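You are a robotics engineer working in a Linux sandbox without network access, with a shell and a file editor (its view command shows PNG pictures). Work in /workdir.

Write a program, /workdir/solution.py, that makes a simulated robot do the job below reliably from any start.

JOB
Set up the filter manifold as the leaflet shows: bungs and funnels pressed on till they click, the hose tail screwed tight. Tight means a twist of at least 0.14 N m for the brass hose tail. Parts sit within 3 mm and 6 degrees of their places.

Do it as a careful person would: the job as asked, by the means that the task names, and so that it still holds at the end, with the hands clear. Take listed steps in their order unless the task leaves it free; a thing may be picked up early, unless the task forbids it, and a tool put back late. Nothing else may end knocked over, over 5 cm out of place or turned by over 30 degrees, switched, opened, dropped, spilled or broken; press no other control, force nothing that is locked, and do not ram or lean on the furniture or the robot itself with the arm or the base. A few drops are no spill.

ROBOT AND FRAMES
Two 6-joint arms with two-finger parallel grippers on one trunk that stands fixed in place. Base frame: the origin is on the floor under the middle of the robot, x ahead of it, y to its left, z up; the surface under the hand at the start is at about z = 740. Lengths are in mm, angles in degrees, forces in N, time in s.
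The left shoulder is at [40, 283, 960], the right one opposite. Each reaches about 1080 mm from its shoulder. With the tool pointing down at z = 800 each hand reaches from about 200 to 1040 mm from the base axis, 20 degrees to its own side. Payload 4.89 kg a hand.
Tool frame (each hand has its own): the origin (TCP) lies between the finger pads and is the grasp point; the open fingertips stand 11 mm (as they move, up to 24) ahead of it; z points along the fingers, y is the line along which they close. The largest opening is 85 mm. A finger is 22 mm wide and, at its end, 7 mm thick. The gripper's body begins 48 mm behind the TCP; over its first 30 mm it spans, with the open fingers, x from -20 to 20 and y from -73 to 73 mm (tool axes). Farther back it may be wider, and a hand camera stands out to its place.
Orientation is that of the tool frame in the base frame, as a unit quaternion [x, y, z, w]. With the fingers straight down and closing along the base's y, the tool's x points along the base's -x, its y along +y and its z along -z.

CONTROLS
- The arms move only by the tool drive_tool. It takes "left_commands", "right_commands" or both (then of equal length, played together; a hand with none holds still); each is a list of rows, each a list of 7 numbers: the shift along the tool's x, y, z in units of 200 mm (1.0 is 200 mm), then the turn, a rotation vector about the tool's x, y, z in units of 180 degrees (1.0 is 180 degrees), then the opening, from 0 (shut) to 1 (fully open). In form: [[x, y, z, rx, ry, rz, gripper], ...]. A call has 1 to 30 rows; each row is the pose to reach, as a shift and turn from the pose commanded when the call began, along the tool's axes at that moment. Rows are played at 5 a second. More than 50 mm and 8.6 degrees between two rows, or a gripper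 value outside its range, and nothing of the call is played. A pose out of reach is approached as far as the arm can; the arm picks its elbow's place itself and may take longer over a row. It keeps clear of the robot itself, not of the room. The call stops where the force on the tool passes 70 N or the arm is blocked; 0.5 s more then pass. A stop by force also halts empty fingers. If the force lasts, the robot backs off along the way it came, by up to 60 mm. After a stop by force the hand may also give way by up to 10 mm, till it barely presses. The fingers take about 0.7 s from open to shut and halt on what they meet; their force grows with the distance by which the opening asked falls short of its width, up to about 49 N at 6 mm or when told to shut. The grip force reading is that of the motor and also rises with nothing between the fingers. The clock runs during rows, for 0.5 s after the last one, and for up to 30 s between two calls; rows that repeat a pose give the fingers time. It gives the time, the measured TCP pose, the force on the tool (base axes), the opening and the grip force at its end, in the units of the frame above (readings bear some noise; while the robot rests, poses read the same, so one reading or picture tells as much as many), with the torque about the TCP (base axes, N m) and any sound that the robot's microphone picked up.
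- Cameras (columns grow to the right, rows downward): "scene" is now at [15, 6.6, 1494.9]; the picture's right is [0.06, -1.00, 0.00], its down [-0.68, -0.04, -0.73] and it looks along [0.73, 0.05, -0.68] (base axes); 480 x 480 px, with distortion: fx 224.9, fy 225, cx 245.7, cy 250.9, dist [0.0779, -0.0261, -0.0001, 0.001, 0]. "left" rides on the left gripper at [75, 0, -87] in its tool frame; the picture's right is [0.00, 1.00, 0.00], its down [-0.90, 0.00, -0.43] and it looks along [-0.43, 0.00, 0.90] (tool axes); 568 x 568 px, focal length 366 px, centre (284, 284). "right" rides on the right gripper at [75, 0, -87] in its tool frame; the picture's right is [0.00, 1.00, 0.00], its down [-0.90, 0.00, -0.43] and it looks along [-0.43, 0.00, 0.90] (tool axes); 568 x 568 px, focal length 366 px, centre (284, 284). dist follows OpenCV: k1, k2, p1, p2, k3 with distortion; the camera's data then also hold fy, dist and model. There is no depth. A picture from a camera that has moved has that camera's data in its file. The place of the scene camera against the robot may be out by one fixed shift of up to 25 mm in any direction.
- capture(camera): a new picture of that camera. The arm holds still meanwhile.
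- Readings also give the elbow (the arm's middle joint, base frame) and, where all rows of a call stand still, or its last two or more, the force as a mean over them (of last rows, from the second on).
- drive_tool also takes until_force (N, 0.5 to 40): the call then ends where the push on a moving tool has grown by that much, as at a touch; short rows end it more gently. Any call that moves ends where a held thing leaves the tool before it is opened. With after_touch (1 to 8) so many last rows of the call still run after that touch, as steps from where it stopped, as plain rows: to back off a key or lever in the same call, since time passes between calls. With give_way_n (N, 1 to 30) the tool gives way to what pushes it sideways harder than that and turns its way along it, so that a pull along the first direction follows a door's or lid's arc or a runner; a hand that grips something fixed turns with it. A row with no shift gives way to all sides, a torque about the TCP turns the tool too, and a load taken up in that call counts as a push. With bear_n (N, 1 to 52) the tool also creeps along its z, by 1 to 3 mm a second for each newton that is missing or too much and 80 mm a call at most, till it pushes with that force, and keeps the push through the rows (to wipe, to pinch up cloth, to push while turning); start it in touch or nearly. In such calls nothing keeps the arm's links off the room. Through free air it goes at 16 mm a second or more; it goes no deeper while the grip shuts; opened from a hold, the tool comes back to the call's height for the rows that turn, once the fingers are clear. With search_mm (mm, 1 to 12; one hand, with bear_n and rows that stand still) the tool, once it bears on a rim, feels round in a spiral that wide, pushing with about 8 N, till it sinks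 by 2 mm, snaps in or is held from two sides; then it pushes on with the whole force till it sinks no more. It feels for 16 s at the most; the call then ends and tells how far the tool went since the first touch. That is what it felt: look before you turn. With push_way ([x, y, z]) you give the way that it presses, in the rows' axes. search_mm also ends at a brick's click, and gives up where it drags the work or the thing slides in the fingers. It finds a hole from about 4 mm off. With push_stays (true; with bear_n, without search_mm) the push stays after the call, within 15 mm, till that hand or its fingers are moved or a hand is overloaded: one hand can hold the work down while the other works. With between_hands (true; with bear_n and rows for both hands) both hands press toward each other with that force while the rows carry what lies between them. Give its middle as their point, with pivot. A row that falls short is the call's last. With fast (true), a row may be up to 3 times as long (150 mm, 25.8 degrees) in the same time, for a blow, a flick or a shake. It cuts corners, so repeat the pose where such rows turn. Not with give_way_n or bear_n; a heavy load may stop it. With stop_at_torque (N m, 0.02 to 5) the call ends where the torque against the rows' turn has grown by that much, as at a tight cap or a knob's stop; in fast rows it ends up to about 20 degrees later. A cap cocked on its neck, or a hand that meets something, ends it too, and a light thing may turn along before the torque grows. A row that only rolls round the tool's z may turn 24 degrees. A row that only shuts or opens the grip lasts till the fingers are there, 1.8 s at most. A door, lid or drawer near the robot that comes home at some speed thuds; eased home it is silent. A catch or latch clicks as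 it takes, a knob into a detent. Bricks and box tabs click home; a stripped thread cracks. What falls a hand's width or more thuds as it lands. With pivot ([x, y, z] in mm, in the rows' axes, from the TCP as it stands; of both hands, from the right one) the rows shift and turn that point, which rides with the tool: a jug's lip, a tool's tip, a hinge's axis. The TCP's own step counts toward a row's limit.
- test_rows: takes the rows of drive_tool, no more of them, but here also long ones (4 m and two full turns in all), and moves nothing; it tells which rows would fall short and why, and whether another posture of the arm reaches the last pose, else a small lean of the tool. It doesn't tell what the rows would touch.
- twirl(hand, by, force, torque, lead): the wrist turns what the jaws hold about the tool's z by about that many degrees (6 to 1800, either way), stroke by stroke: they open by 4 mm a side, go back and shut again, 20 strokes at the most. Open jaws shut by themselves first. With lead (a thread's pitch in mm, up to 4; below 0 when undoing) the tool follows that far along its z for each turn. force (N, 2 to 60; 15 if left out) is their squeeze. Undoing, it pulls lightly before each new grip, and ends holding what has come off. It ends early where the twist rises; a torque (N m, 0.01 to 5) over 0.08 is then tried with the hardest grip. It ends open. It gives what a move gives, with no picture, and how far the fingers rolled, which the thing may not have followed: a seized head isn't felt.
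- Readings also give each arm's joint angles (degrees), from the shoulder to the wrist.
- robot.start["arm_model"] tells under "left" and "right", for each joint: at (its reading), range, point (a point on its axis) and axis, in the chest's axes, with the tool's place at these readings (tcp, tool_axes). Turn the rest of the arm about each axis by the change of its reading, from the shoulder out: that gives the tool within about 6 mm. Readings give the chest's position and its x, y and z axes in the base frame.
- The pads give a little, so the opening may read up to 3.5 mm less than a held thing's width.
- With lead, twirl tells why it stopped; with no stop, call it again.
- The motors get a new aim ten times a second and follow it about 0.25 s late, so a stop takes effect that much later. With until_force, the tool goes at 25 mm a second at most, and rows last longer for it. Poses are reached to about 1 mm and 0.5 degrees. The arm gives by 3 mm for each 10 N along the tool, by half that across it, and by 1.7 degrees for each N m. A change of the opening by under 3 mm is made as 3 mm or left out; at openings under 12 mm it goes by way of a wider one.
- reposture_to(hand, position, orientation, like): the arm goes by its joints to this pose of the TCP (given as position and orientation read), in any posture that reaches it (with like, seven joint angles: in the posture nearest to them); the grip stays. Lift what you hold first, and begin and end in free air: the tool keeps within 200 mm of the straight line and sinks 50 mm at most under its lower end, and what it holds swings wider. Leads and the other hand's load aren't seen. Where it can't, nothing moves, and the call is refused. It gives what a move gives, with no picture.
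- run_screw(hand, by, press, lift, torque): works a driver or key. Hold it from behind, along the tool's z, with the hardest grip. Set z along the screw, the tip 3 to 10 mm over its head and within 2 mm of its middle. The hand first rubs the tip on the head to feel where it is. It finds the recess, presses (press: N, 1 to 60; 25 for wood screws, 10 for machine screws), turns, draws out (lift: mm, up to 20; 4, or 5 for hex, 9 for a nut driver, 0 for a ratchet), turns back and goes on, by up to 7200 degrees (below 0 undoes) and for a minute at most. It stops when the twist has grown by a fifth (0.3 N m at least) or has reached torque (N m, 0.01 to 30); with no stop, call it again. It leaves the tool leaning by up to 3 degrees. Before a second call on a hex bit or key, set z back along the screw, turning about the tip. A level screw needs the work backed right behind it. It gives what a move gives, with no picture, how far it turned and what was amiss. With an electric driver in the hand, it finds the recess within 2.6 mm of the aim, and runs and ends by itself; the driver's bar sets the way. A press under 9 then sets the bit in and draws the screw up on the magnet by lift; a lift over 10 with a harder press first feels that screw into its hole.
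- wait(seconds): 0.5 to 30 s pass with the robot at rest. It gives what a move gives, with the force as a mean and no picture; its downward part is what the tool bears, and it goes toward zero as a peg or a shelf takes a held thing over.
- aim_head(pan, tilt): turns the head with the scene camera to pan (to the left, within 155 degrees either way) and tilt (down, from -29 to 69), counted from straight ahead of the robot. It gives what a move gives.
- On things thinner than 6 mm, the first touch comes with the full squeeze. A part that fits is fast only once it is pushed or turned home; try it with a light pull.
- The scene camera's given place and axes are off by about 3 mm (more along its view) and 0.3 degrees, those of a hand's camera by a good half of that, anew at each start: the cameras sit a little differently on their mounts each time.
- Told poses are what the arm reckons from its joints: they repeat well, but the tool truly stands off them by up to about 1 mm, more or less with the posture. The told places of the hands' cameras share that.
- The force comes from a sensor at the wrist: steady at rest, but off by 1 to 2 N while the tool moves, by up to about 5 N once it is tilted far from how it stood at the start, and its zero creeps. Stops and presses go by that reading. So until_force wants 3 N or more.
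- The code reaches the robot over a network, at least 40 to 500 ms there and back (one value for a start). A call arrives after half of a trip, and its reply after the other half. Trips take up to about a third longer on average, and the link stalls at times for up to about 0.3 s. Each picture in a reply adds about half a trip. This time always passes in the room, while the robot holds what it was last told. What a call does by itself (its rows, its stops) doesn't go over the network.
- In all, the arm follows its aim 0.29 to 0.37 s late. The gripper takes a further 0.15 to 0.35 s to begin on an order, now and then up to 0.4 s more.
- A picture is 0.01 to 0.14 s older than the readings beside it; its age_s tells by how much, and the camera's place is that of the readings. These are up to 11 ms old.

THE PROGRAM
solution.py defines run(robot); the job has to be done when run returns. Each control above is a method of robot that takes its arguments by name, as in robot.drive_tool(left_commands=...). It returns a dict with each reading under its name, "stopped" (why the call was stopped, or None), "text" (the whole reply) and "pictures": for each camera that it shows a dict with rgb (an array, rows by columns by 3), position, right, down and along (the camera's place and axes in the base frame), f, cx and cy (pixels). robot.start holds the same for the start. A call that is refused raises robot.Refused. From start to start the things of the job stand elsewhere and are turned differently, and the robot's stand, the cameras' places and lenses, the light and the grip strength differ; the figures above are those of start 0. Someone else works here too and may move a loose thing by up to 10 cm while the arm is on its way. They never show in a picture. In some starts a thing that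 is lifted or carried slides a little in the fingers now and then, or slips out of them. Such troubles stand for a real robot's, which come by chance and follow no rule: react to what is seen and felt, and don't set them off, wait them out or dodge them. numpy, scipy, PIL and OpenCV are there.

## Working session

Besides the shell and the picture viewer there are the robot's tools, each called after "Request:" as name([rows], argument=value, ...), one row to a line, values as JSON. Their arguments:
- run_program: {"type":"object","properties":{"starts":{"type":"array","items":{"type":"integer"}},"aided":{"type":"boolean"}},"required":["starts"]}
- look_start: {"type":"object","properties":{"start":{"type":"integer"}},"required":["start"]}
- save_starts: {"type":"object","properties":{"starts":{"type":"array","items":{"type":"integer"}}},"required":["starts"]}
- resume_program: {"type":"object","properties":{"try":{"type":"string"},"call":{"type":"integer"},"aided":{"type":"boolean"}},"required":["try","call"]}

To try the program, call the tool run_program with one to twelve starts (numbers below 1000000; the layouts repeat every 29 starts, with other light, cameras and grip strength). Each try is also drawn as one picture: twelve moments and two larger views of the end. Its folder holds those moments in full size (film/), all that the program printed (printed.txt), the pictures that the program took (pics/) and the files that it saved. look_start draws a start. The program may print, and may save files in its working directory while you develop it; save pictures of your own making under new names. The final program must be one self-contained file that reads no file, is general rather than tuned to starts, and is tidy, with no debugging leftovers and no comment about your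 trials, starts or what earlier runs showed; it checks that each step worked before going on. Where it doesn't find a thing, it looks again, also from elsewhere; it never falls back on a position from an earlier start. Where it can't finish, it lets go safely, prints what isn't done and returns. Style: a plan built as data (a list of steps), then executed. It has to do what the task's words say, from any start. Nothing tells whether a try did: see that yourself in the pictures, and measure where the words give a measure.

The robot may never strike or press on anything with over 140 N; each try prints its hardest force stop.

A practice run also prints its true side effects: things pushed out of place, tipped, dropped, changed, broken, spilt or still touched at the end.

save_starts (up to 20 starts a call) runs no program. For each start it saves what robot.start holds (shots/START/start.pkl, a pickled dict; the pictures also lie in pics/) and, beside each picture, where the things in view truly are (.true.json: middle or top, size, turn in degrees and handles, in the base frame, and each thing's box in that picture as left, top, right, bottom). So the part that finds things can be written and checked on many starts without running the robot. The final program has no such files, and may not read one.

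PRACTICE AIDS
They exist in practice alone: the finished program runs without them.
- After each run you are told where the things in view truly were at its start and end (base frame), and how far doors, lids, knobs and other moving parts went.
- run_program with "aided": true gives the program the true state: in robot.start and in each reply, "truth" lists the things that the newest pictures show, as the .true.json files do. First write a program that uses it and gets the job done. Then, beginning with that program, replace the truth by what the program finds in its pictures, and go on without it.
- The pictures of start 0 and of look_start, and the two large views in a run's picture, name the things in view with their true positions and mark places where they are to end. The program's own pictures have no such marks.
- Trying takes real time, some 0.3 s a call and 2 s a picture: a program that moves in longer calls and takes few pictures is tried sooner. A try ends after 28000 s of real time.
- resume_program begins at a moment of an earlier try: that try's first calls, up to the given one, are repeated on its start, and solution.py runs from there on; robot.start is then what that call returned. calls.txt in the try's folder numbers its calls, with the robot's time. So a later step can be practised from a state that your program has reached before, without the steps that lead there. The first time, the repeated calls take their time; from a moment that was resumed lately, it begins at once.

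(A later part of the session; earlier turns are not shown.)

View /workdir/tmp/m.png

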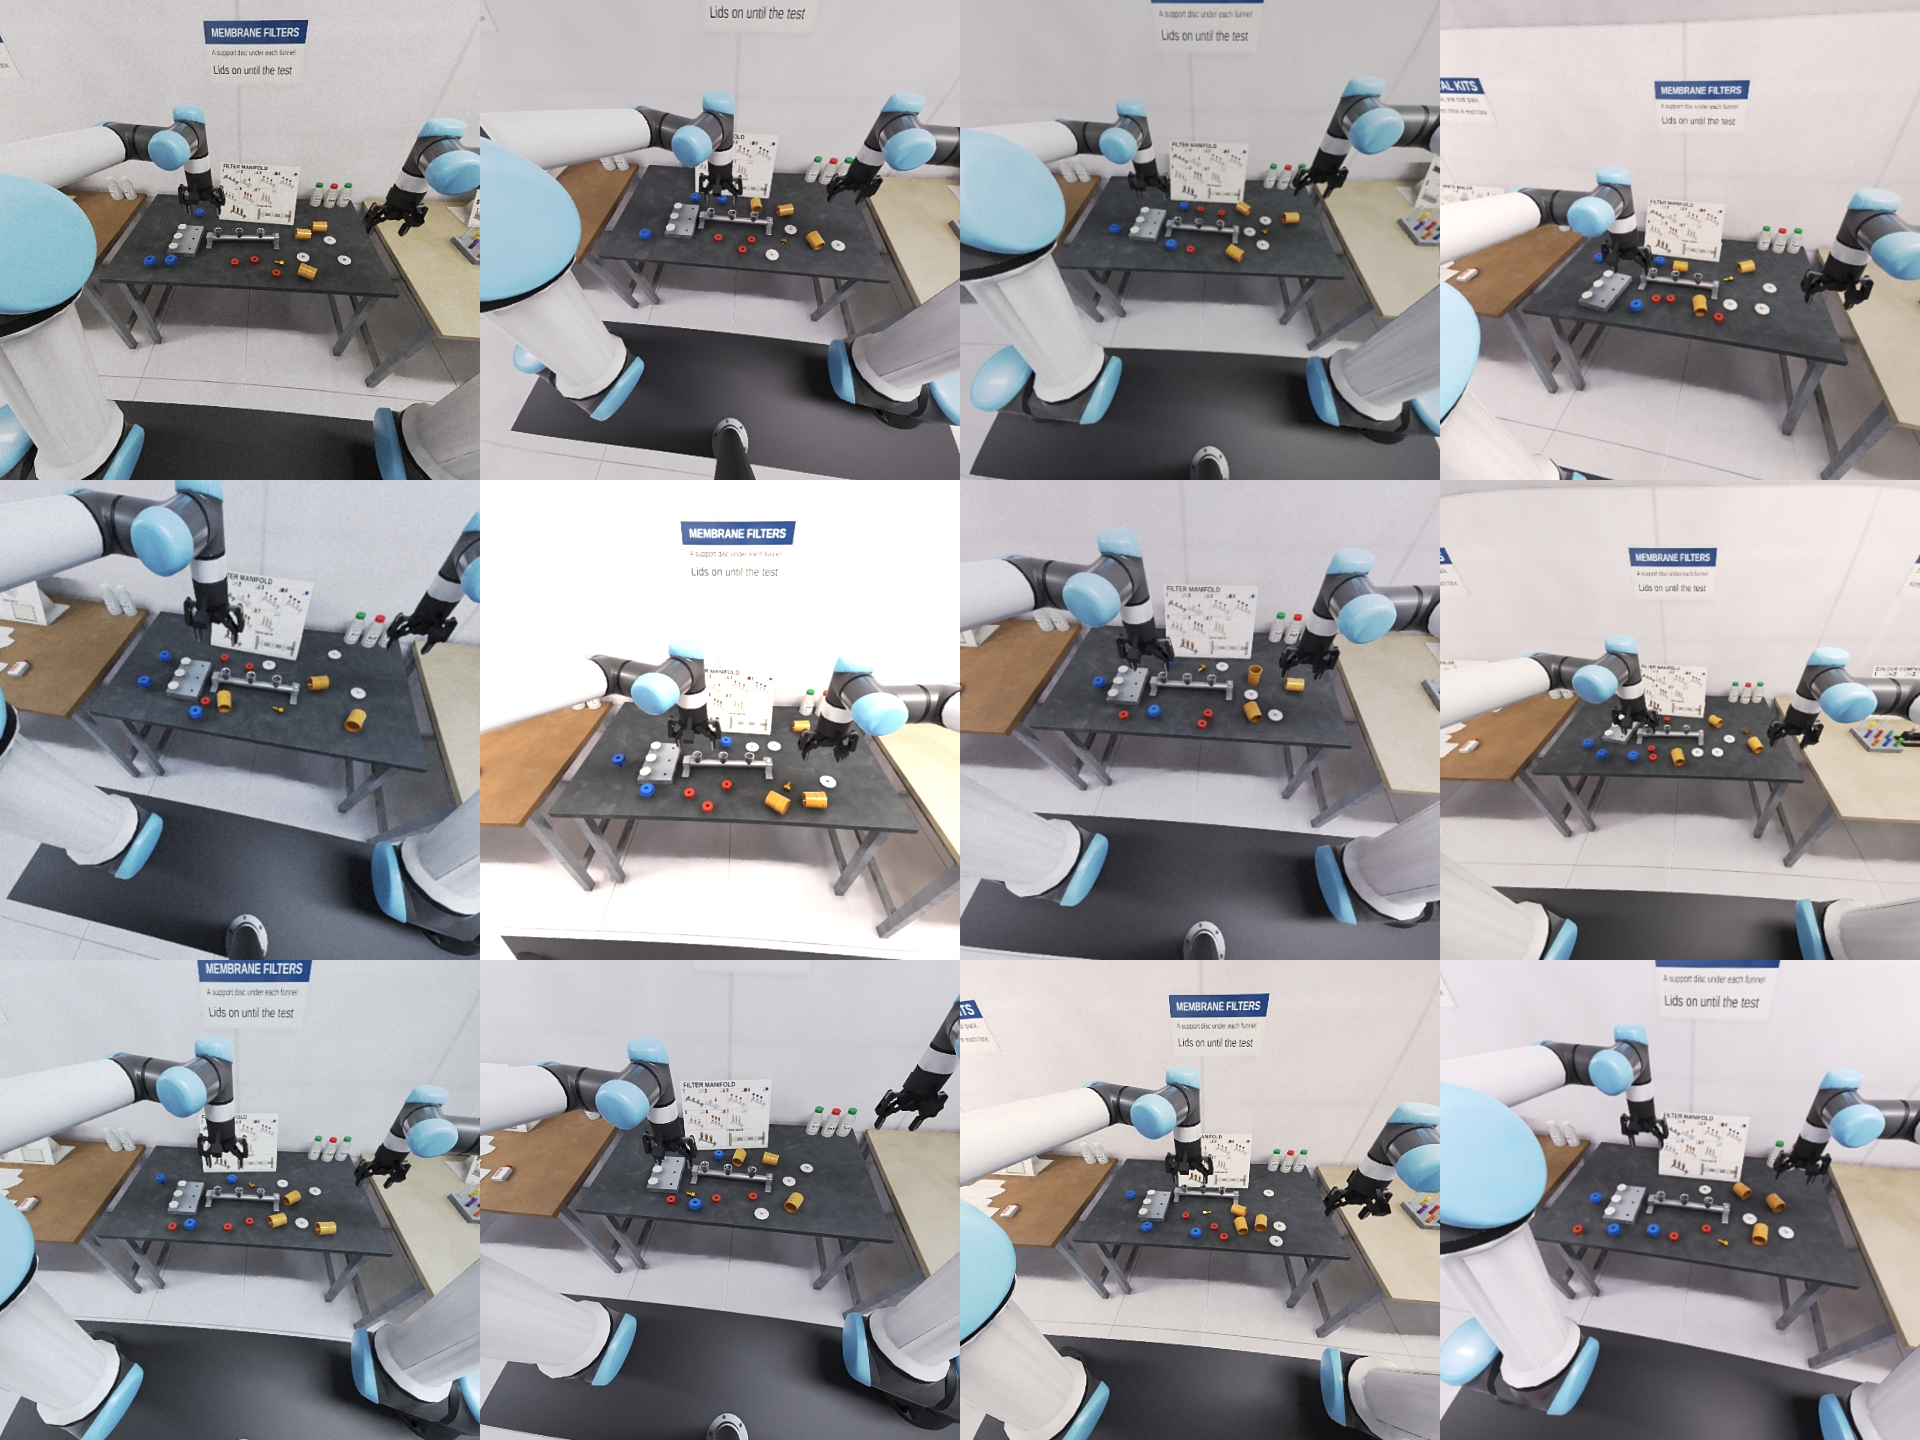

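```bash
cd /workdir; cat > tmp/stat.py <<'E'
import json,glob,numpy as np,pickle
for s in range(29):
    T={}
    for f in glob.glob(f'shots/{s}/pics/*.true.json'):
        for t in json.load(open(f))['things']:
            T[(t['name'],tuple(t['centre']))]=t
    d=pickle.load(open(f'shots/{s}/start.pkl','rb'))
    print(s,d['left_position'],d['right_position'],d['head pan, tilt'], d['chest position'])
    names=sorted(set(k[0] for k in T))
    for n in names:
        print('   ',n[:14],[ (int(t['centre'][0]),int(t['centre'][1]),int(t['centre'][2]))+((int(t['yaw']),t['tilt']) if n in('amber funnel','steel manifold') or 'brass' in n or t['tilt'] else ()) for k,t in T.items() if k[0]==n], set(tuple(t['size']) for k,t in T.items() if k[0]==n) if s<3 else '')
E
python3 tmp/stat.py
```

```text
0 [644.7, 197.9, 1072.9] [592.7, -376.0, 1057.8] [3.7, 43.0] [0.0, 0.0, 959.9]
    amber funnel [(672, -205, 767, -115, 88), (926, -216, 767, -89, 88), (994, -307, 767, 87, 88)] {(56.0, 56.0, 68.0)}
    blue filter ba [(694, 397, 765), (683, 487, 765), (1072, 349, 765)] {(52.0, 52.0, 50.0)}
    funnel lid [(772, -388, 753), (779, -203, 753), (909, -350, 753)] {(57.0, 57.0, 26.0)}
    red bung [(714, 114, 753), (735, 24, 753), (660, -73, 753)] {(36.0, 36.0, 26.0)}
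    steel manifold [(876, 88, 779, -87, 0)] {(361.0, 120.0, 78.0)}
    white support  [(784, 413, 776), (859, 412, 776), (934, 411, 776)] {(42.0, 42.0, 11.0)}
1 [552.9, 91.5, 1020.3] [600.4, -339.2, 1010.0] [6.1, 54.6] [-0.2, 0.0, 960.0]
    amber funnel [(823, -60, 767, 8, 88), (611, -332, 767, -156, 88), (800, -207, 767, 107, 88)] {(56.0, 56.0, 68.0)}
    blue filter ba [(563, 450, 765), (844, 123, 765), (844, 270, 765)] {(52.0, 52.0, 50.0)}
    funnel lid [(526, -139, 753), (608, -437, 753), (687, -233, 753)] {(57.0, 57.0, 26.0)}
    red bung [(590, 114, 753), (593, -43, 753), (532, -4, 753)] {(36.0, 36.0, 26.0)}
    steel manifold [(705, 41, 779, -91, 0)] {(361.0, 120.0, 78.0)}
    white support  [(615, 345, 776), (690, 345, 776), (765, 345, 776)] {(42.0, 42.0, 11.0)}
2 [653.2, 245.7, 1013.3] [605.5, -316.3, 1071.2] [2.9, 51.0] [0.0, 0.1, 960.0]
    amber funnel [(833, -391, 767, -81, 88), (586, -97, 767, -127, 88), (900, -157, 767, -133, 88)] {(56.0, 56.0, 68.0)}
    blue filter ba [(615, 200, 765), (702, 489, 765), (897, 171, 765)] {(52.0, 52.0, 50.0)}
    funnel lid [(657, -234, 753), (742, -178, 753), (829, -268, 753)] {(57.0, 57.0, 26.0)}
    red bung [(892, 81, 753), (863, -36, 753), (603, 111, 753)] {(36.0, 36.0, 26.0)}
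    steel manifold [(734, 62, 779, -95, 0)] {(361.0, 120.0, 78.0)}
    white support  [(698, 390, 776), (773, 383, 776), (847, 376, 776)] {(42.0, 42.0, 11.0)}
3 [549.1, 304.5, 1060.8] [545.9, -247.4, 1040.3] [10.9, 34.1] [0.0, 0.2, 960.0]
    amber funnel [(724, 108, 767, -166, 88), (966, 239, 767, -86, 88), (1025, -80, 767, 117, 88)] 
    blue filter ba [(669, 363, 765), (952, 667, 765), (983, 353, 765)] 
    funnel lid [(774, -145, 753), (773, -15, 753), (910, -187, 753)] 
    red bung [(736, 300, 753), (747, 239, 753), (684, 28, 753)] 
    steel manifold [(850, 222, 779, -90, 0)] 
    white support  [(687, 587, 776), (761, 576, 776), (836, 564, 776)] 
4 [521.4, 204.0, 1093.2] [672.2, -324.4, 1026.3] [11.4, 56.0] [0.1, -0.0, 960.1]
    amber funnel [(591, -276, 767, -22, 88), (760, -135, 767, -70, 88), (583, 225, 767, -165, 88)] 
    blue filter ba [(502, 315, 765), (612, 567, 765), (778, 546, 765)] 
    funnel lid [(753, -300, 753), (980, -206, 753), (853, 84, 753)] 
    red bung [(575, 301, 753), (810, 167, 753), (845, 290, 753)] 
    steel manifold [(700, 122, 779, -90, 0)] 
    white support  [(615, 445, 776), (690, 445, 776), (765, 445, 776)] 
5 [549.4, 111.4, 1032.9] [544.5, -251.5, 1007.2] [2.7, 39.2] [-0.1, -0.1, 960.1]
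    amber funnel [(574, -288, 767, 90, 88), (999, -322, 767, 91, 88), (556, -157, 767, 55, 88)] 
    blue filter ba [(725, 472, 765), (579, 313, 765), (857, 38, 765)] 
    funnel lid [(676, -368, 753), (871, -182, 753), (859, -82, 753)] 
    red bung [(531, 88, 753), (585, 162, 753), (628, 25, 753)] 
    steel manifold [(732, 26, 779, -89, 0)] 
    white support  [(665, 345, 776), (740, 345, 776), (815, 345, 776)] 
6 [522.1, 203.9, 1045.4] [558.2, -240.3, 1011.9] [4.5, 54.4] [0.0, -0.1, 960.1]
    amber funnel [(613, -142, 767, -161, 88), (826, -154, 774, -115, 0), (784, -327, 767, 86, 88)] 
    blue filter ba [(724, 524, 765), (582, 255, 765), (896, 256, 765)] 
    funnel lid [(621, -236, 753), (731, -141, 753), (910, -8, 753)] 
    red bung [(566, 378, 753), (600, 40, 753), (544, 59, 753)] 
    steel manifold [(750, 123, 779, -90, 0)] 
    white support  [(665, 445, 776), (740, 445, 776), (815, 445, 776)] 
7 [530.4, 179.8, 1061.7] [506.7, -312.2, 1043.0] [2.4, 40.4] [-0.1, 0.0, 959.8]
    amber funnel [(687, 65, 767, -163, 88), (981, -139, 767, 41, 88), (786, -331, 767, -164, 88)] 
    blue filter ba [(679, 283, 765), (685, 436, 765), (755, 532, 765)] 
    brass hose tai [(913, -307, 751, 60, 90)] 
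    funnel lid [(850, -206, 753), (741, -31, 753), (745, -133, 753)] 
    red bung [(687, 189, 753), (1002, 154, 753), (747, 208, 753)] 
    steel manifold [(854, 117, 779, -90, 0)] 
    white support  [(840, 453, 776), (987, 423, 776)] 
8 [550.0, 108.9, 1108.0] [608.9, -396.8, 1005.7] [4.4, 48.7] [0.0, -0.1, 960.0]
    amber funnel [(589, -302, 767, -80, 88), (617, -96, 767, -64, 88), (763, -170, 767, 127, 88)] 
    blue filter ba [(559, 288, 765), (879, 141, 765), (852, 520, 765)] 
    funnel lid [(844, -298, 753), (626, -209, 753), (894, -133, 753)] 
    red bung [(552, 367, 753), (606, 30, 753), (567, 124, 753)] 
    steel manifold [(750, 73, 779, -90, 0)] 
    white support  [(667, 393, 776), (742, 394, 776), (816, 395, 776)] 
9 [511.5, 229.9, 1027.9] [660.7, -406.2, 1097.3] [6.3, 53.1] [-0.1, -0.1, 960.0]
    amber funnel [(619, -198, 767, -28, 88), (872, 48, 767, 169, 88), (878, -104, 767, -102, 88)] 
    blue filter ba [(870, 146, 765), (915, 444, 765), (555, 200, 765)] 
    funnel lid [(560, -71, 753), (759, -190, 753), (855, -277, 753)] 
    red bung [(580, 309, 753), (609, 122, 753), (638, -31, 753)] 
    steel manifold [(744, 70, 779, -92, 0)] 
    white support  [(657, 405, 776), (732, 408, 776), (807, 412, 776)] 
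10 [549.9, 109.2, 1108.6] [482.1, -365.6, 1058.2] [4.4, 45.0] [-0.0, -0.1, 960.3]
    amber funnel [(772, -93, 767, 63, 88), (666, -101, 767, -169, 88), (693, -197, 767, -10, 88)] 
    blue filter ba [(838, 501, 765), (599, 112, 765), (618, 347, 765)] 
    funnel lid [(695, -290, 753), (604, -258, 753), (947, -272, 753)] 
    red bung [(657, 28, 753), (599, -19, 753), (719, 179, 753)] 
    steel manifold [(888, 85, 779, -91, 0)] 
    white support  [(715, 395, 776), (790, 395, 776), (865, 395, 776)] 
11 [649.6, 256.7, 1085.6] [634.2, -227.1, 1020.5] [9.7, 47.7] [-0.1, 0.1, 959.8]
    amber funnel [(840, -113, 767, 40, 88), (595, -184, 767, -10, 88), (783, -259, 767, 27, 88)] 
    blue filter ba [(511, 391, 765), (534, 236, 765), (666, 537, 765)] 
    funnel lid [(636, -293, 753), (685, -150, 753), (838, 61, 753)] 
    red bung [(529, 152, 753), (500, 542, 753), (589, 29, 753)] 
    steel manifold [(700, 122, 779, -90, 0)] 
    white support  [(601, 445, 776), (676, 446, 776), (751, 447, 776)] 
12 [550.3, 107.8, 1068.4] [574.1, -298.8, 1012.4] [-0.3, 37.1] [0.1, -0.1, 960.1]
    amber funnel [(613, -196, 767, 147, 88), (999, -321, 767, -133, 88), (820, -348, 767, 167, 88)] 
    blue filter ba [(1037, 293, 765), (686, 459, 765), (946, 162, 765)] 
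    funnel lid [(662, -344, 753), (914, -120, 753), (837, -238, 753)] 
    red bung [(652, 161, 753), (600, 288, 753), (585, 189, 753)] 
    steel manifold [(779, 14, 779, 90, 0)] 
    white support  [(715, 345, 776), (790, 345, 776), (865, 345, 776)] 
13 [527.7, 188.9, 1083.5] [586.4, -181.6, 1045.3] [12.5, 41.3] [-0.1, -0.1, 960.0]
    amber funnel [(706, -111, 767, -140, 88), (713, 46, 767, 155, 88), (913, -90, 767, -152, 88)] 
    blue filter ba [(648, 253, 765), (928, 578, 765), (697, 604, 765)] 
    funnel lid [(828, -254, 753), (955, 22, 753), (662, -271, 753)] 
    red bung [(719, 177, 753), (735, 320, 753), (950, 195, 753)] 
    steel manifold [(850, 172, 779, -90, 0)] 
    white support  [(775, 491, 776), (850, 493, 776), (925, 495, 776)] 
14 [538.1, 157.8, 1075.6] [641.3, -441.1, 1003.2] [1.4, 43.1] [-0.1, 0.0, 959.9]
    amber funnel [(704, -218, 767, 43, 88), (723, -342, 767, -68, 88), (874, -252, 767, -62, 88)] 
    blue filter ba [(670, 303, 765), (665, 201, 765), (1077, 418, 765)] 
    funnel lid [(818, -363, 753), (986, -62, 753), (982, -370, 753)] 
    red bung [(761, 61, 753), (671, 82, 753), (699, -66, 753)] 
    steel manifold [(871, 28, 779, -92, 0)] 
    white support  [(770, 341, 776), (845, 338, 776), (920, 335, 776)] 
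15 [536.8, 160.3, 1072.3] [659.4, -302.4, 1031.8] [3.8, 49.9] [-0.1, -0.1, 960.1]
    amber funnel [(533, 70, 767, 78, 88), (780, -194, 767, -47, 88), (527, -69, 767, 94, 88)] 
    blue filter ba [(517, 350, 765), (541, 499, 765), (853, 470, 765)] 
    funnel lid [(679, -193, 753), (886, -249, 753), (613, -312, 753)] 
    red bung [(612, 202, 753), (531, 234, 753), (516, 154, 753)] 
    steel manifold [(743, 68, 779, 99, 0)] 
    white support  [(615, 445, 776), (690, 445, 776), (765, 445, 776)] 
16 [676.4, 290.0, 1052.5] [516.1, -218.9, 1099.2] [2.9, 44.8] [0.0, 0.0, 960.0]
    amber funnel [(727, -162, 767, -178, 88), (818, -151, 767, -177, 88), (912, -91, 767, -79, 88)] 
    blue filter ba [(621, 194, 765), (773, 470, 765), (882, 514, 765)] 
    funnel lid [(623, -313, 753), (880, -323, 753), (972, -277, 753)] 
    red bung [(647, 27, 753), (628, 378, 753), (621, -116, 753)] 
    steel manifold [(785, 87, 779, -95, 0)] 
    white support  [(715, 395, 776), (790, 395, 776), (865, 395, 776)] 
17 [655.8, 243.4, 1017.5] [540.7, -247.2, 1017.4] [7.5, 35.6] [-0.0, -0.1, 960.0]
    amber funnel [(561, -184, 767, -104, 88), (659, -181, 767, -70, 88), (908, -326, 767, 84, 88)] 
    blue filter ba [(939, 462, 765), (574, 45, 765), (567, 462, 765)] 
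    funnel lid [(622, -283, 753), (568, -44, 753), (891, -49, 753)] 
    red bung [(900, 142, 753), (559, 169, 753), (748, -182, 753)] 
    steel manifold [(750, 81, 779, -95, 0)] 
    white support  [(665, 395, 776), (740, 395, 776), (815, 395, 776)] 
18 [572.5, 222.1, 1017.8] [597.2, -318.1, 1003.2] [8.4, 52.5] [0.0, 0.0, 959.9]
    amber funnel [(621, 94, 767, 175, 88), (573, -139, 767, -174, 88), (880, -239, 767, -174, 88)] 
    blue filter ba [(556, 449, 765), (556, 177, 765), (963, 485, 765)] 
    funnel lid [(731, -147, 753), (639, -24, 753), (637, -226, 753)] 
    red bung [(583, 282, 753), (651, 270, 753), (635, 203, 753)] 
    steel manifold [(808, 137, 779, -106, 0)] 
    white support  [(665, 495, 776), (740, 495, 776), (815, 495, 776)] 
19 [645.2, 286.6, 1034.4] [665.9, -281.9, 1034.4] [10.5, 48.6] [0.0, -0.2, 959.9]
    amber funnel [(505, -43, 767, -142, 88), (822, -20, 767, 176, 88), (528, 62, 767, -164, 88)] 
    blue filter ba [(810, 333, 765), (818, 208, 765), (776, 597, 765)] 
    funnel lid [(662, -76, 753), (657, -264, 753), (553, -166, 753)] 
    red bung [(534, 346, 753), (850, 464, 753), (833, 98, 753)] 
    steel manifold [(674, 171, 779, -100, 0)] 
    white support  [(615, 495, 776), (690, 495, 776), (765, 495, 776)] 
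20 [520.0, 208.6, 1084.8] [645.6, -298.7, 1081.6] [9.7, 45.6] [0.2, 0.0, 959.9]
    amber funnel [(889, 220, 767, -114, 88), (615, 30, 767, 141, 88), (937, -40, 767, 14, 88)] 
    blue filter ba [(575, 407, 765), (730, 642, 765), (852, 331, 765)] 
    funnel lid [(671, -204, 753), (795, -168, 753), (691, -80, 753)] 
    red bung [(631, 188, 753), (877, 135, 753), (554, 313, 753)] 
    steel manifold [(736, 231, 779, -89, 0)] 
    white support  [(684, 545, 776), (759, 540, 776), (834, 535, 776)] 
21 [580.2, 296.4, 1090.8] [544.3, -133.9, 1049.3] [10.6, 38.3] [-0.0, 0.1, 960.1]
    amber funnel [(670, -60, 767, -163, 88), (860, -17, 767, 143, 88), (855, 169, 767, -150, 88)] 
    blue filter ba [(681, 612, 765), (564, 448, 765), (803, 594, 765)] 
    funnel lid [(566, 41, 753), (830, -204, 753), (621, -173, 753)] 
    red bung [(585, 145, 753), (606, 254, 753), (876, 69, 753)] 
    steel manifold [(727, 188, 779, -88, 0)] 
    white support  [(677, 496, 776), (752, 497, 776), (827, 497, 776)] 
22 [595.8, 282.5, 1019.5] [580.4, -148.9, 1056.0] [14.6, 40.0] [0.2, 0.1, 960.0]
    amber funnel [(877, -119, 767, 144, 88), (662, -116, 767, 147, 88), (849, 99, 767, 153, 88)] 
    blue filter ba [(516, 325, 765), (687, 607, 765), (852, 365, 765)] 
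    brass hose tai [(546, 237, 751, -95, 90)] 
    funnel lid [(567, 142, 753), (654, -271, 753), (850, -213, 753)] 
    red bung [(503, 405, 753), (555, -68, 753)] 
    steel manifold [(694, 141, 779, -87, 0)] 
    white support  [(615, 495, 776), (690, 495, 776), (765, 495, 776)] 
23 [534.9, 167.4, 1056.6] [707.6, -323.0, 1033.4] [5.4, 43.5] [-0.0, -0.0, 959.9]
    amber funnel [(741, -287, 767, -169, 88), (753, -61, 767, -147, 88), (673, -190, 767, -72, 88)] 
    blue filter ba [(731, 59, 765), (1002, 158, 765), (988, 252, 765)] 
    funnel lid [(973, -67, 753), (868, -118, 753), (887, -294, 753)] 
    red bung [(740, 288, 753), (737, 203, 753), (652, 29, 753)] 
    steel manifold [(848, 178, 779, -89, 0)] 
    white support  [(776, 500, 776), (848, 523, 776), (919, 546, 776)] 
24 [532.8, 173.9, 1100.3] [602.9, -375.9, 1066.8] [-2.6, 42.9] [-0.1, 0.0, 960.2]
    amber funnel [(725, -247, 767, 127, 88), (841, -253, 767, -141, 88), (962, -189, 767, 179, 88)] 
    blue filter ba [(632, 93, 765), (689, 279, 765), (683, 192, 765)] 
    funnel lid [(659, -369, 753), (686, -101, 753), (1054, -279, 753)] 
    red bung [(921, 520, 753), (740, 58, 753), (704, -11, 753)] 
    steel manifold [(876, 45, 779, -92, 0)] 
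    white support  [(822, 408, 776), (896, 399, 776), (971, 389, 776)] 
25 [593.3, 252.3, 1022.0] [653.1, -329.0, 1071.0] [3.8, 48.0] [-0.2, 0.1, 960.1]
    amber funnel [(680, -234, 767, -158, 88), (631, 7, 767, 8, 88), (870, 28, 767, -68, 88)] 
    blue filter ba [(869, 216, 765), (949, 324, 765), (601, 212, 765)] 
    funnel lid [(532, -57, 753), (628, -339, 753), (909, -350, 753)] 
    red bung [(625, -80, 753), (588, 102, 753), (543, 288, 753)] 
    steel manifold [(751, 93, 779, -89, 0)] 
    white support  [(620, 435, 776), (694, 440, 776), (769, 446, 776)] 
26 [545.1, 131.1, 1003.7] [632.2, -324.8, 1058.9] [1.9, 51.8] [-0.0, -0.2, 959.9]
    amber funnel [(592, -73, 767, -81, 88), (595, -393, 767, 82, 88), (858, -365, 767, -86, 88)] 
    blue filter ba [(789, 494, 765), (661, 491, 765), (500, 180, 765)] 
    funnel lid [(501, -99, 753), (661, -213, 753), (798, -244, 753)] 
    red bung [(607, 188, 753), (504, 257, 753), (553, -208, 753)] 
    steel manifold [(747, 85, 779, -103, 0)] 
    white support  [(615, 395, 776), (690, 395, 776), (765, 395, 776)] 
27 [588.0, 140.3, 1070.2] [643.8, -419.2, 1001.9] [2.7, 44.2] [-0.1, 0.1, 959.9]
    amber funnel [(701, -108, 767, 93, 88), (778, -335, 767, 165, 88), (947, -190, 767, 121, 88)] 
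    blue filter ba [(641, 353, 765), (635, 94, 765), (619, 229, 765)] 
    funnel lid [(692, -221, 753), (833, -211, 753), (1016, -285, 753)] 
    red bung [(714, 10, 753), (638, -13, 753), (624, -91, 753)] 
    steel manifold [(811, 33, 779, -91, 0)] 
    white support  [(728, 352, 776), (803, 345, 776), (877, 338, 776)] 
28 [635.5, 195.4, 1055.7] [496.2, -261.4, 1065.3] [8.7, 38.1] [-0.0, -0.1, 959.9]
    amber funnel [(1018, -63, 767, -158, 88), (659, 113, 767, -138, 88), (863, -101, 767, -62, 88)] 
    blue filter ba [(683, 246, 765), (820, 616, 765), (950, 435, 765)] 
    funnel lid [(685, -217, 753), (922, -255, 753), (713, -87, 753)] 
    red bung [(995, 277, 753), (656, 36, 753), (986, 96, 753)] 
    steel manifold [(856, 158, 779, -90, 0)] 
    white support  [(682, 519, 776), (757, 511, 776), (832, 504, 776)] 
```

```bash
cd /workdir; mkdir -p dev; cat > dev/xlib.py <<'E'
import numpy as np, cv2, json, pickle
from scipy.spatial.transform import Rotation as Rot
def Rz(a): return Rot.from_euler('z',a,degrees=True).as_matrix()
def Ry(a): return Rot.from_euler('y',a,degrees=True).as_matrix()
def Rx(a): return Rot.from_euler('x',a,degrees=True).as_matrix()
DOWN=np.diag([-1.,1,-1])
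class X:
    def __init__(s,robot):
        s.r=robot; s.last=robot.start; s.g={h:min(1,robot.start[h+'_opening']/85) for h in('left','right')}; s.n=0
    def pose(s,h):
        return np.array(s.last[h+'_position'],float),Rot.from_quat(s.last[h+'_orientation']).as_matrix()
    def go(s,h,p=None,R=None,g=None,step=45,astep=8,hold=0,show=False,**kw):
        p0,R0=s.pose(h)
        p=p0 if p is None else np.array(p,float); R=R0 if R is None else R
        if g is not None: s.g[h]=g/85
        d=R0.T@(p-p0); rv=Rot.from_matrix(R0.T@R).as_rotvec(degrees=True)
        n=max(1,int(np.ceil(max(np.linalg.norm(d)/step,np.linalg.norm(rv)/astep))))
        if n+hold>30:
            s.go(h,(p0+p)/2,R0@Rot.from_rotvec(rv/2,degrees=True).as_matrix(),step=step,astep=astep)
            return s.go(h,p,R,step=step,astep=astep,hold=hold,show=show,**kw)
        rows=[[*(d*k/n/200),*(rv*k/n/180),s.g[h]] for k in range(1,n+1)]
        rows+=[rows[-1]]*hold
        s.last=s.r.drive_tool(**{h+'_commands':[[float(v) for v in r] for r in rows]},**kw)
        p1,R1=s.pose(h)
        print('go',h,p.round(1),'err',(p1-p).round(1),np.degrees(Rot.from_matrix(R.T@R1).magnitude()).round(1),'F',s.last[h+'_wrist_force'],'T',s.last[h+'_ft_torque'],'open',s.last[h+'_opening'],s.last[h+'_grasp_force'],s.last['stopped'],list(s.last['pictures']),'t',s.last['time_s'])
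        if show: print(s.last['text'])
        return s.last
    def snap(s,c,name):
        r=s.r.capture(camera=c)
        p=r['pictures'][c]
        pickle.dump({'pic':p,'truth':r.get('truth'),'read':{k:v for k,v in s.last.items() if k not in('pictures',)}},open(f'{name}.pkl','wb'))
        cv2.imwrite(f'{name}.png',p['rgb'][:,:,::-1])
        return r
    def campose(s,at,along,dist,down_hint):
        a=np.array(along,float);a/=np.linalg.norm(a)
        d=np.array(down_hint,float);d-=a*(d@a);d/=np.linalg.norm(d)
        r=np.cross(d,a)
        C=np.array([[0,1,0],[-.9035,0,-.4285],[-.4285,0,.9035]]).T
        R=np.array([r,d,a]).T@C.T
        c=np.array(at,float)-a*dist
        return c-R@np.array([75,0,-87.]),R
E
cat > dev/e1.py <<'E'
def run(robot):
    x=X(robot)
    print(robot.start.get('truth'))
    r=x.snap('scene','a0'); print(r['text'])
    x.go('left',[700,100,1000],DOWN@Ry(-40),show=True)
    x.snap('left','a1')
    x.go('left',[850,0,960],DOWN@Ry(-45))
    x.snap('left','a2')
    x.go('left',[940,0,960],DOWN@Ry(-45))
    x.snap('left','a3')
    x.go('left',[650,200,1000],DOWN)
    x.go('left',[870,88,900],DOWN)
    x.snap('left','a4')
    x.go('left',[800,413,860],DOWN)
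    x.snap('left','a5')
    x.go('left',[694,397,860],DOWN)
    x.snap('left','a6')
    x.go('right',[720,-130,860],DOWN)
    x.snap('right','a7')
E
cat dev/xlib.py dev/e1.py > solution.py; python3 -c "
exec(open('dev/xlib.py').read()); print((DOWN@Ry(-40))[:,2])"
```

```text
[ 0.64278761  0.         -0.76604444]
```

Request:
run_program(starts=[0], aided=true)

```text
start 0: the program ran to its end; ended at 20 s after 16 calls; force stops 0; side effects: none; picture: runs/004_start0/film.png
truly, at the start (base frame, mm): steel manifold middle [876.0, 88.0, 779.0], turned -87.0 degrees; blue filter base middle [694.0, 397.0, 765.0], turned 48.0 degrees; white support disc middle [784.0, 413.0, 776.0], turned -91.0 degrees; funnel lid middle [772.0, -388.0, 753.0], turned -123.0 degrees; blue filter base middle [683.0, 487.0, 765.0], turned -50.0 degrees; white support disc middle [859.0, 412.0, 776.0], turned -91.0 degrees; funnel lid middle [779.0, -203.0, 753.0], turned -156.0 degrees; blue filter base middle [1072.0, 349.0, 765.0], turned -131.0 degrees; white support disc middle [934.0, 411.0, 776.0], turned -91.0 degrees; funnel lid middle [909.0, -350.0, 753.0], turned -20.0 degrees; red bung middle [714.0, 114.0, 753.0], turned 111.0 degrees; amber funnel middle [672.0, -205.0, 767.0], turned -115.0 degrees; red bung middle [735.0, 24.0, 753.0], turned -131.0 degrees; amber funnel middle [926.0, -216.0, 767.0], turned -89.0 degrees; red bung middle [660.0, -73.0, 753.0], turned -70.0 degrees; amber funnel middle [994.0, -307.0, 767.0], turned 87.0 degrees
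truly, at the end (base frame, mm): steel manifold middle [876.0, 88.0, 779.0], turned -87.0 degrees; blue filter base middle [694.0, 397.0, 765.0], turned 48.0 degrees; white support disc middle [784.0, 413.0, 776.0], turned -91.0 degrees; funnel lid middle [772.0, -388.0, 753.0], turned -123.0 degrees; blue filter base middle [683.0, 487.0, 765.0], turned -50.0 degrees; white support disc middle [859.0, 412.0, 776.0], turned -91.0 degrees; funnel lid middle [779.0, -203.0, 753.0], turned -156.0 degrees; blue filter base middle [1072.0, 349.0, 765.0], turned -131.0 degrees; white support disc middle [934.0, 411.0, 776.0], turned -91.0 degrees; funnel lid middle [909.0, -350.0, 753.0], turned -20.0 degrees; red bung middle [714.0, 114.0, 753.0], turned 111.0 degrees; amber funnel middle [672.0, -205.0, 767.0], turned -115.0 degrees; red bung middle [735.0, 24.0, 753.0], turned -131.0 degrees; amber funnel middle [926.0, -216.0, 767.0], turned -89.0 degrees; red bung middle [660.0, -73.0, 753.0], turned -70.0 degrees; amber funnel middle [994.0, -307.0, 767.0], turned 87.0 degrees
: 0, 'foot_top_z': [740.0, 766.0]}, {'name': 'amber funnel', 'centre': [672.0, -205.0, 767.0], 'size': [56.0, 56.0, 68.0], 'yaw': -115.0, 'tilt': 88, 'foot_top_z': [738.0, 796.0]}, {'name': 'red bung', 'centre': [735.0, 24.0, 753.0], 'size': [36.0, 36.0, 26.0], 'yaw': -131.0, 'tilt': 0, 'foot_top_z': [740.0, 766.0]}, {'name': 'amber funnel', 'centre': [926.0, -216.0, 767.0], 'size': [56.0, 56.0, 68.0], 'yaw': -89.0, 'tilt': 88, 'foot_top_z': [738.0, 796.0]}, {'name': 'red bung', 'centre': [660.0, -73.0, 753.0], 'size': [36.0, 36.0, 26.0], 'yaw': -70.0, 'tilt': 0, 'foot_top_z': [740.0, 766.0]}, {'name': 'amber funnel', 'centre': [994.0, -307.0, 767.0], 'size': [56.0, 56.0, 68.0], 'yaw': 87.0, 'tilt':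 88, 'foot_top_z': [738.0, 796.0]}]
taken
go left [ 700.  100. 1000.] err [ 0.  -0.3  0.7] 0.3 F [0.7, 1.8, 1.0] T [-0.16, 0.21, -0.16] open 85.2 0.2 None [] t 2.4
time_s: 2.4
left_position: [700.0, 99.7, 1000.7]
left_orientation: [-0.001, 0.94, 0.0, 0.34]
left_wrist_force: [0.7, 1.8, 1.0]
left_ft_torque: [-0.16, 0.21, -0.16]
left_opening: 85.2
left_grasp_force: 0.2
left_joint angles: [20.1, 23.1, 0.0, 102.1, 163.3, 102.8, 15.8]
left_elbow: [214.1, 356.1, 1350.9]
right_position: [592.7, -376.0, 1057.8]
right_orientation: [-0.001, 1.0, -0.002, 0.0]
right_wrist_force: [0.4, -0.2, -0.1]
right_ft_torque: [0.04, 0.06, 0.0]
right_opening: 85.2
right_grasp_force: 0.0
right_joint angles: [-9.7, 4.7, 0.0, 97.7, 102.4, 90.2, -9.8]
right_elbow: [95.2, -419.1, 1384.0]
left joints allow a turn about the tool's z of: [190.0, -160.0]
chest position: [0.0, 0.0, 959.9]
chest axes: [[1.0, 0.0, 0.0], [0.0, 1.0, 0.0], [0.0, 0.0, 1.0]]
head pan, tilt: [3.7, 43.0]
go left [850.   0. 960.] err [0.  0.4 0.1] 0.1 F [1.1, 1.7, 1.1] T [-0.13, 0.26, -0.15] open 85.2 0.0 None [] t 4.6
go left [940.   0. 960.] err [-0.1  0.  -0.3] 0.2 F [0.6, 1.5, 1.6] T [-0.11, 0.27, -0.17] open 85.2 0.1 None [] t 6.5
go left [ 650.  200. 1000.] err [-0.2 -0.4  0.8] 0.4 F [0.3, 0.0, -0.3] T [0.0, 0.06, -0.01] open 85.2 0.1 None [] t 9.3
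go left [870.  88. 900.] err [-0.2  0.2 -1.2] 0.4 F [0.4, -0.4, 0.2] T [0.05, 0.09, 0.01] open 85.2 0.0 None [] t 11.4
go left [800. 413. 860.] err [-0.2  0.3 -1.1] 0.2 F [0.5, 0.2, 0.9] T [-0.02, 0.07, -0.02] open 85.2 0.1 None [] t 14.2
go left [694. 397. 860.] err [-0.5 -0.5 -0.1] 0.2 F [0.2, 0.2, 0.3] T [-0.03, 0.08, 0.0] open 85.2 0.1 None [] t 16.1
go right [ 720. -130.  860.] err [ 0.4 -1.1  0.5] 0.2 F [0.1, -0.4, 0.1] T [0.05, 0.0, 0.01] open 85.2 0.0 None [] t 19.8
```

```bash
cd /workdir; ls -R runs/004_start0 | head -60; cat runs/004_start0/calls.txt | cut -c1-200; cd runs/004_start0; python3 -c "
import cv2,glob
for n in ['a1','a2','a3']:
    f=glob.glob('**/'+n+'.png',recursive=True)[0]
    im=cv2.imread(f)[::-1,::-1]
    cv2.imwrite('/workdir/tmp/'+n+'.png',cv2.resize(im,None,fx=2,fy=2,interpolation=cv2.INTER_CUBIC))
"
```

```text
runs/004_start0:
a0.pkl
a0.png
a1.pkl
a1.png
a2.pkl
a2.png
a3.pkl
a3.png
a4.pkl
a4.png
a5.pkl
a5.png
a6.pkl
a6.png
a7.pkl
a7.png
calls.txt
film
film.png
pics
printed.txt
solution.py

runs/004_start0/film:
00_0s.png
01_0s.png
02_0s.png
03_0s.png
04_6s.png
05_6s.png
06_12s.png
07_12s.png
08_20s.png
09_20s.png
10_20s.png
11_20s.png

runs/004_start0/pics:
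000_left.json
000_left.png
000_right.json
000_right.png
000_scene.json
000_scene.png
001_scene.json
001_scene.png
003_left.json
003_left.png
005_left.json
005_left.png
008_left.json
008_left.png
011_left.json
011_left.png
014_left.json
014_left.png
016_left.json
016_left.png
019_right.json
1 0.2 s capture
2 2.4 s drive_tool
3 2.6 s capture
4 4.6 s drive_tool
5 4.8 s capture
6 6.5 s drive_tool
7 6.7 s capture
8 9.3 s drive_tool
9 11.4 s drive_tool
10 11.6 s capture
11 14.2 s drive_tool
12 14.4 s capture
13 16.1 s drive_tool
14 16.3 s capture
15 19.8 s drive_tool
16 20.0 s capture
```

View /workdir/tmp/a2.png

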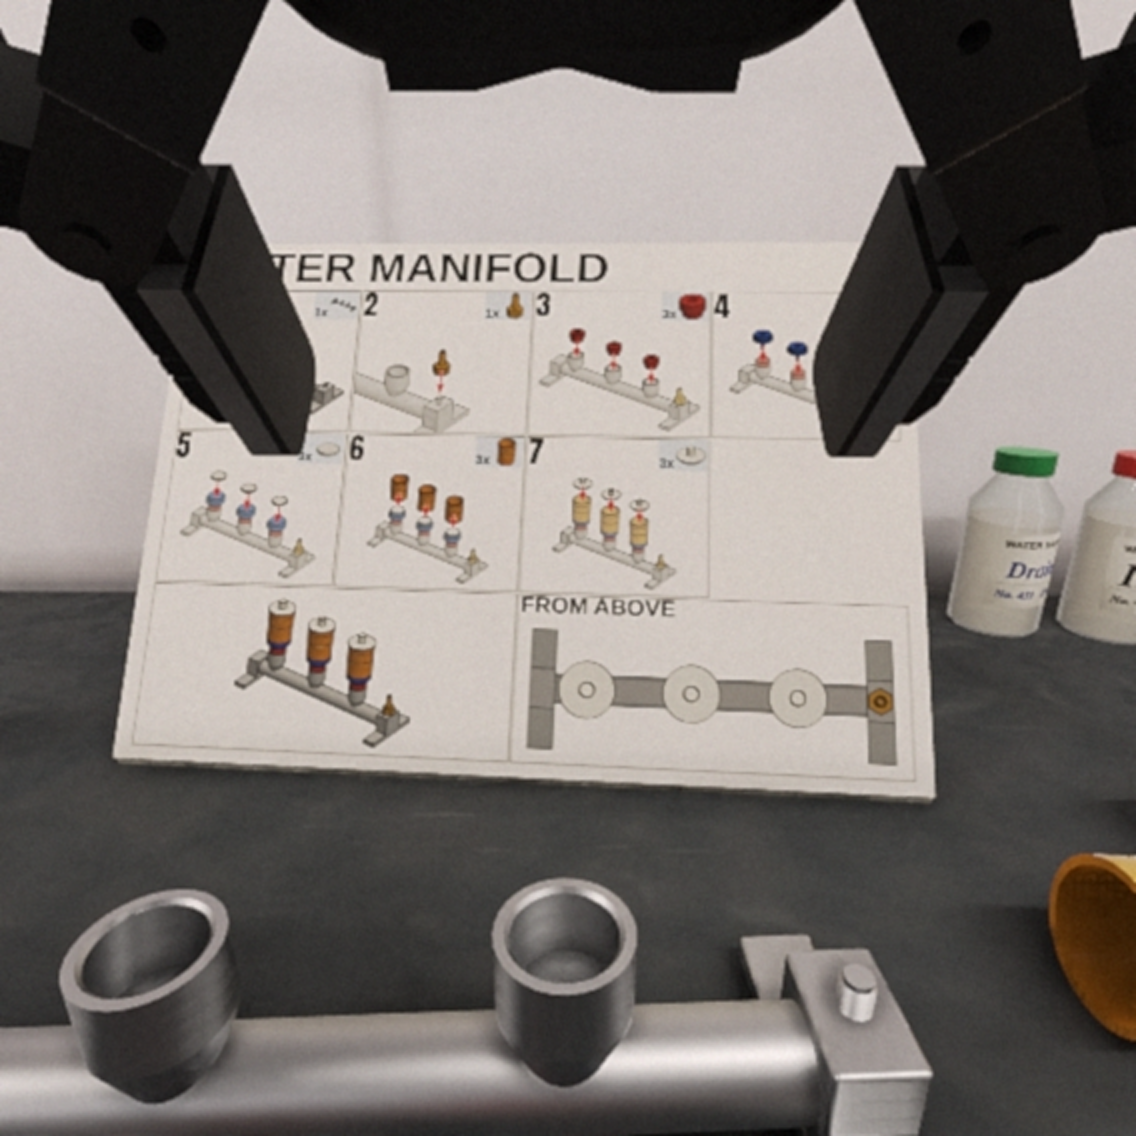

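View /workdir/runs/004_start0/film.png

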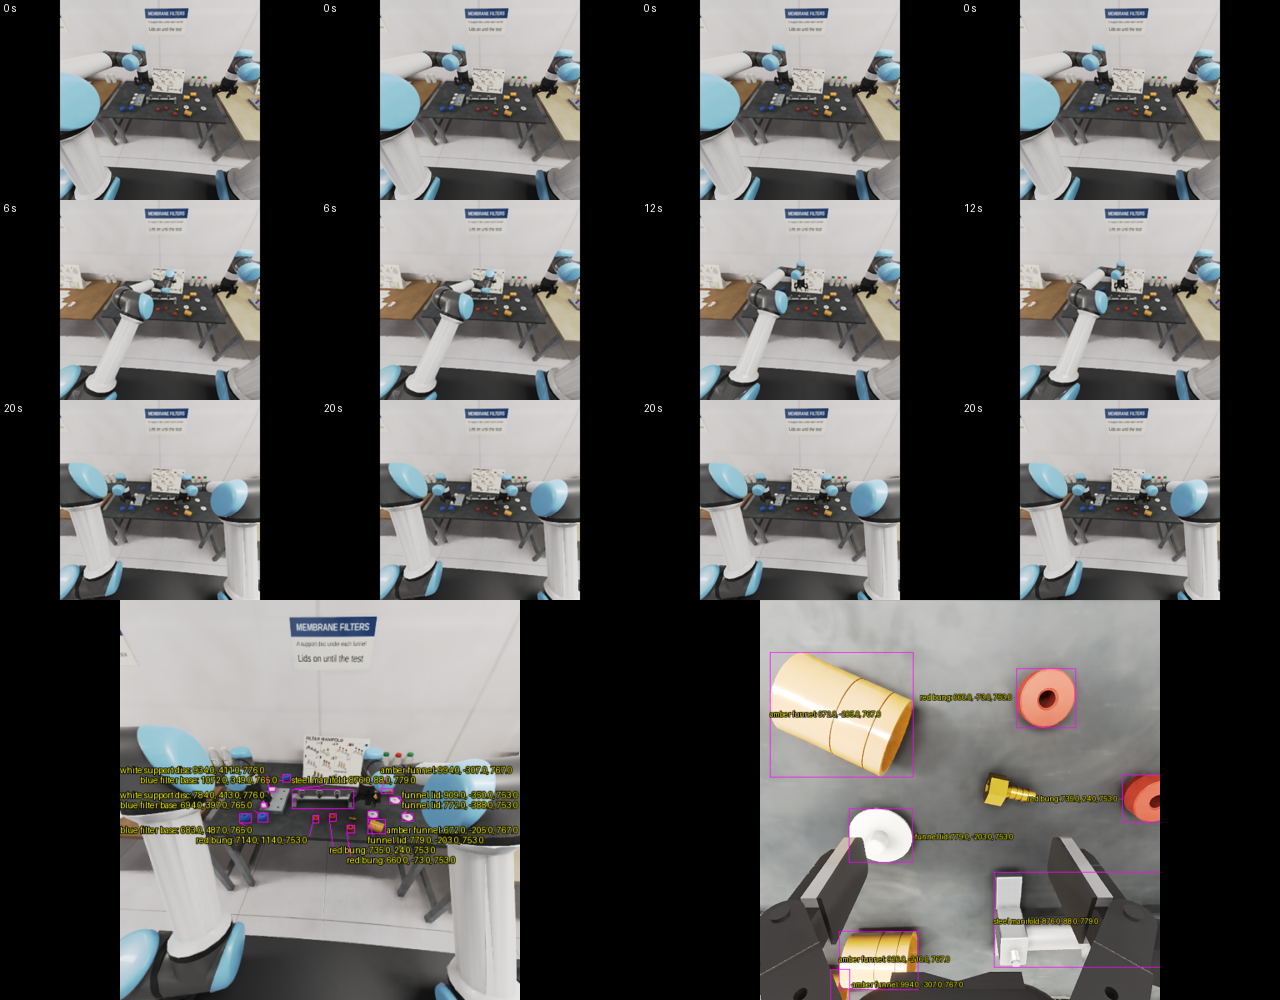

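View /workdir/tmp/a3.png

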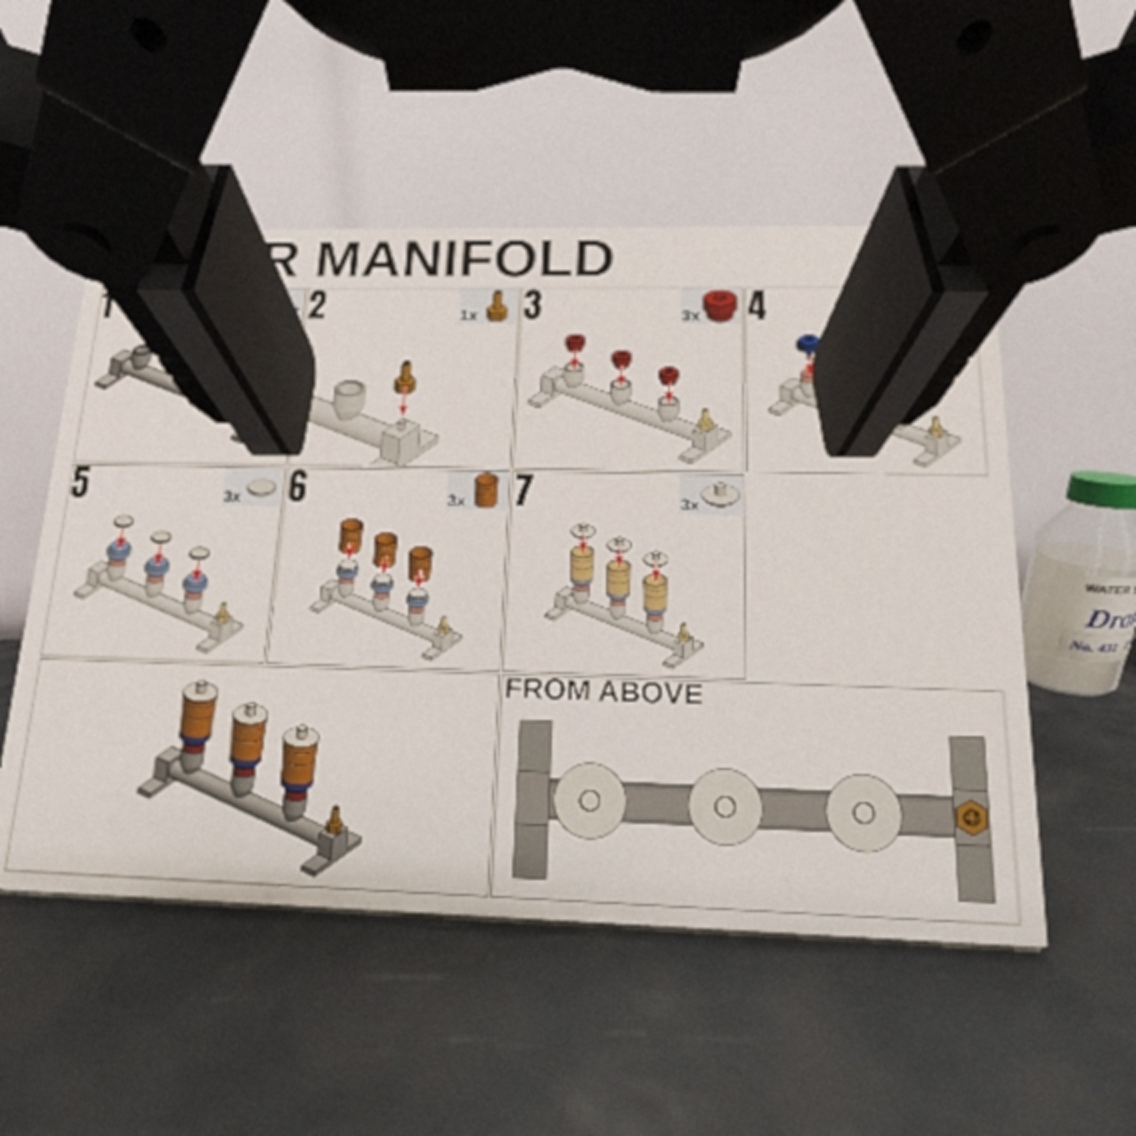

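```bash
cd /workdir/runs/004_start0; python3 -c "
import cv2,numpy as np
ims=[cv2.resize(cv2.imread(n+'.png')[::-1,::-1],None,fx=1.5,fy=1.5,interpolation=cv2.INTER_CUBIC) for n in ['a4','a5','a6','a7']]
cv2.imwrite('/workdir/tmp/m.png',np.vstack([np.hstack(ims[:2]),np.hstack(ims[2:])]))
"
```

```text
(no output)
```

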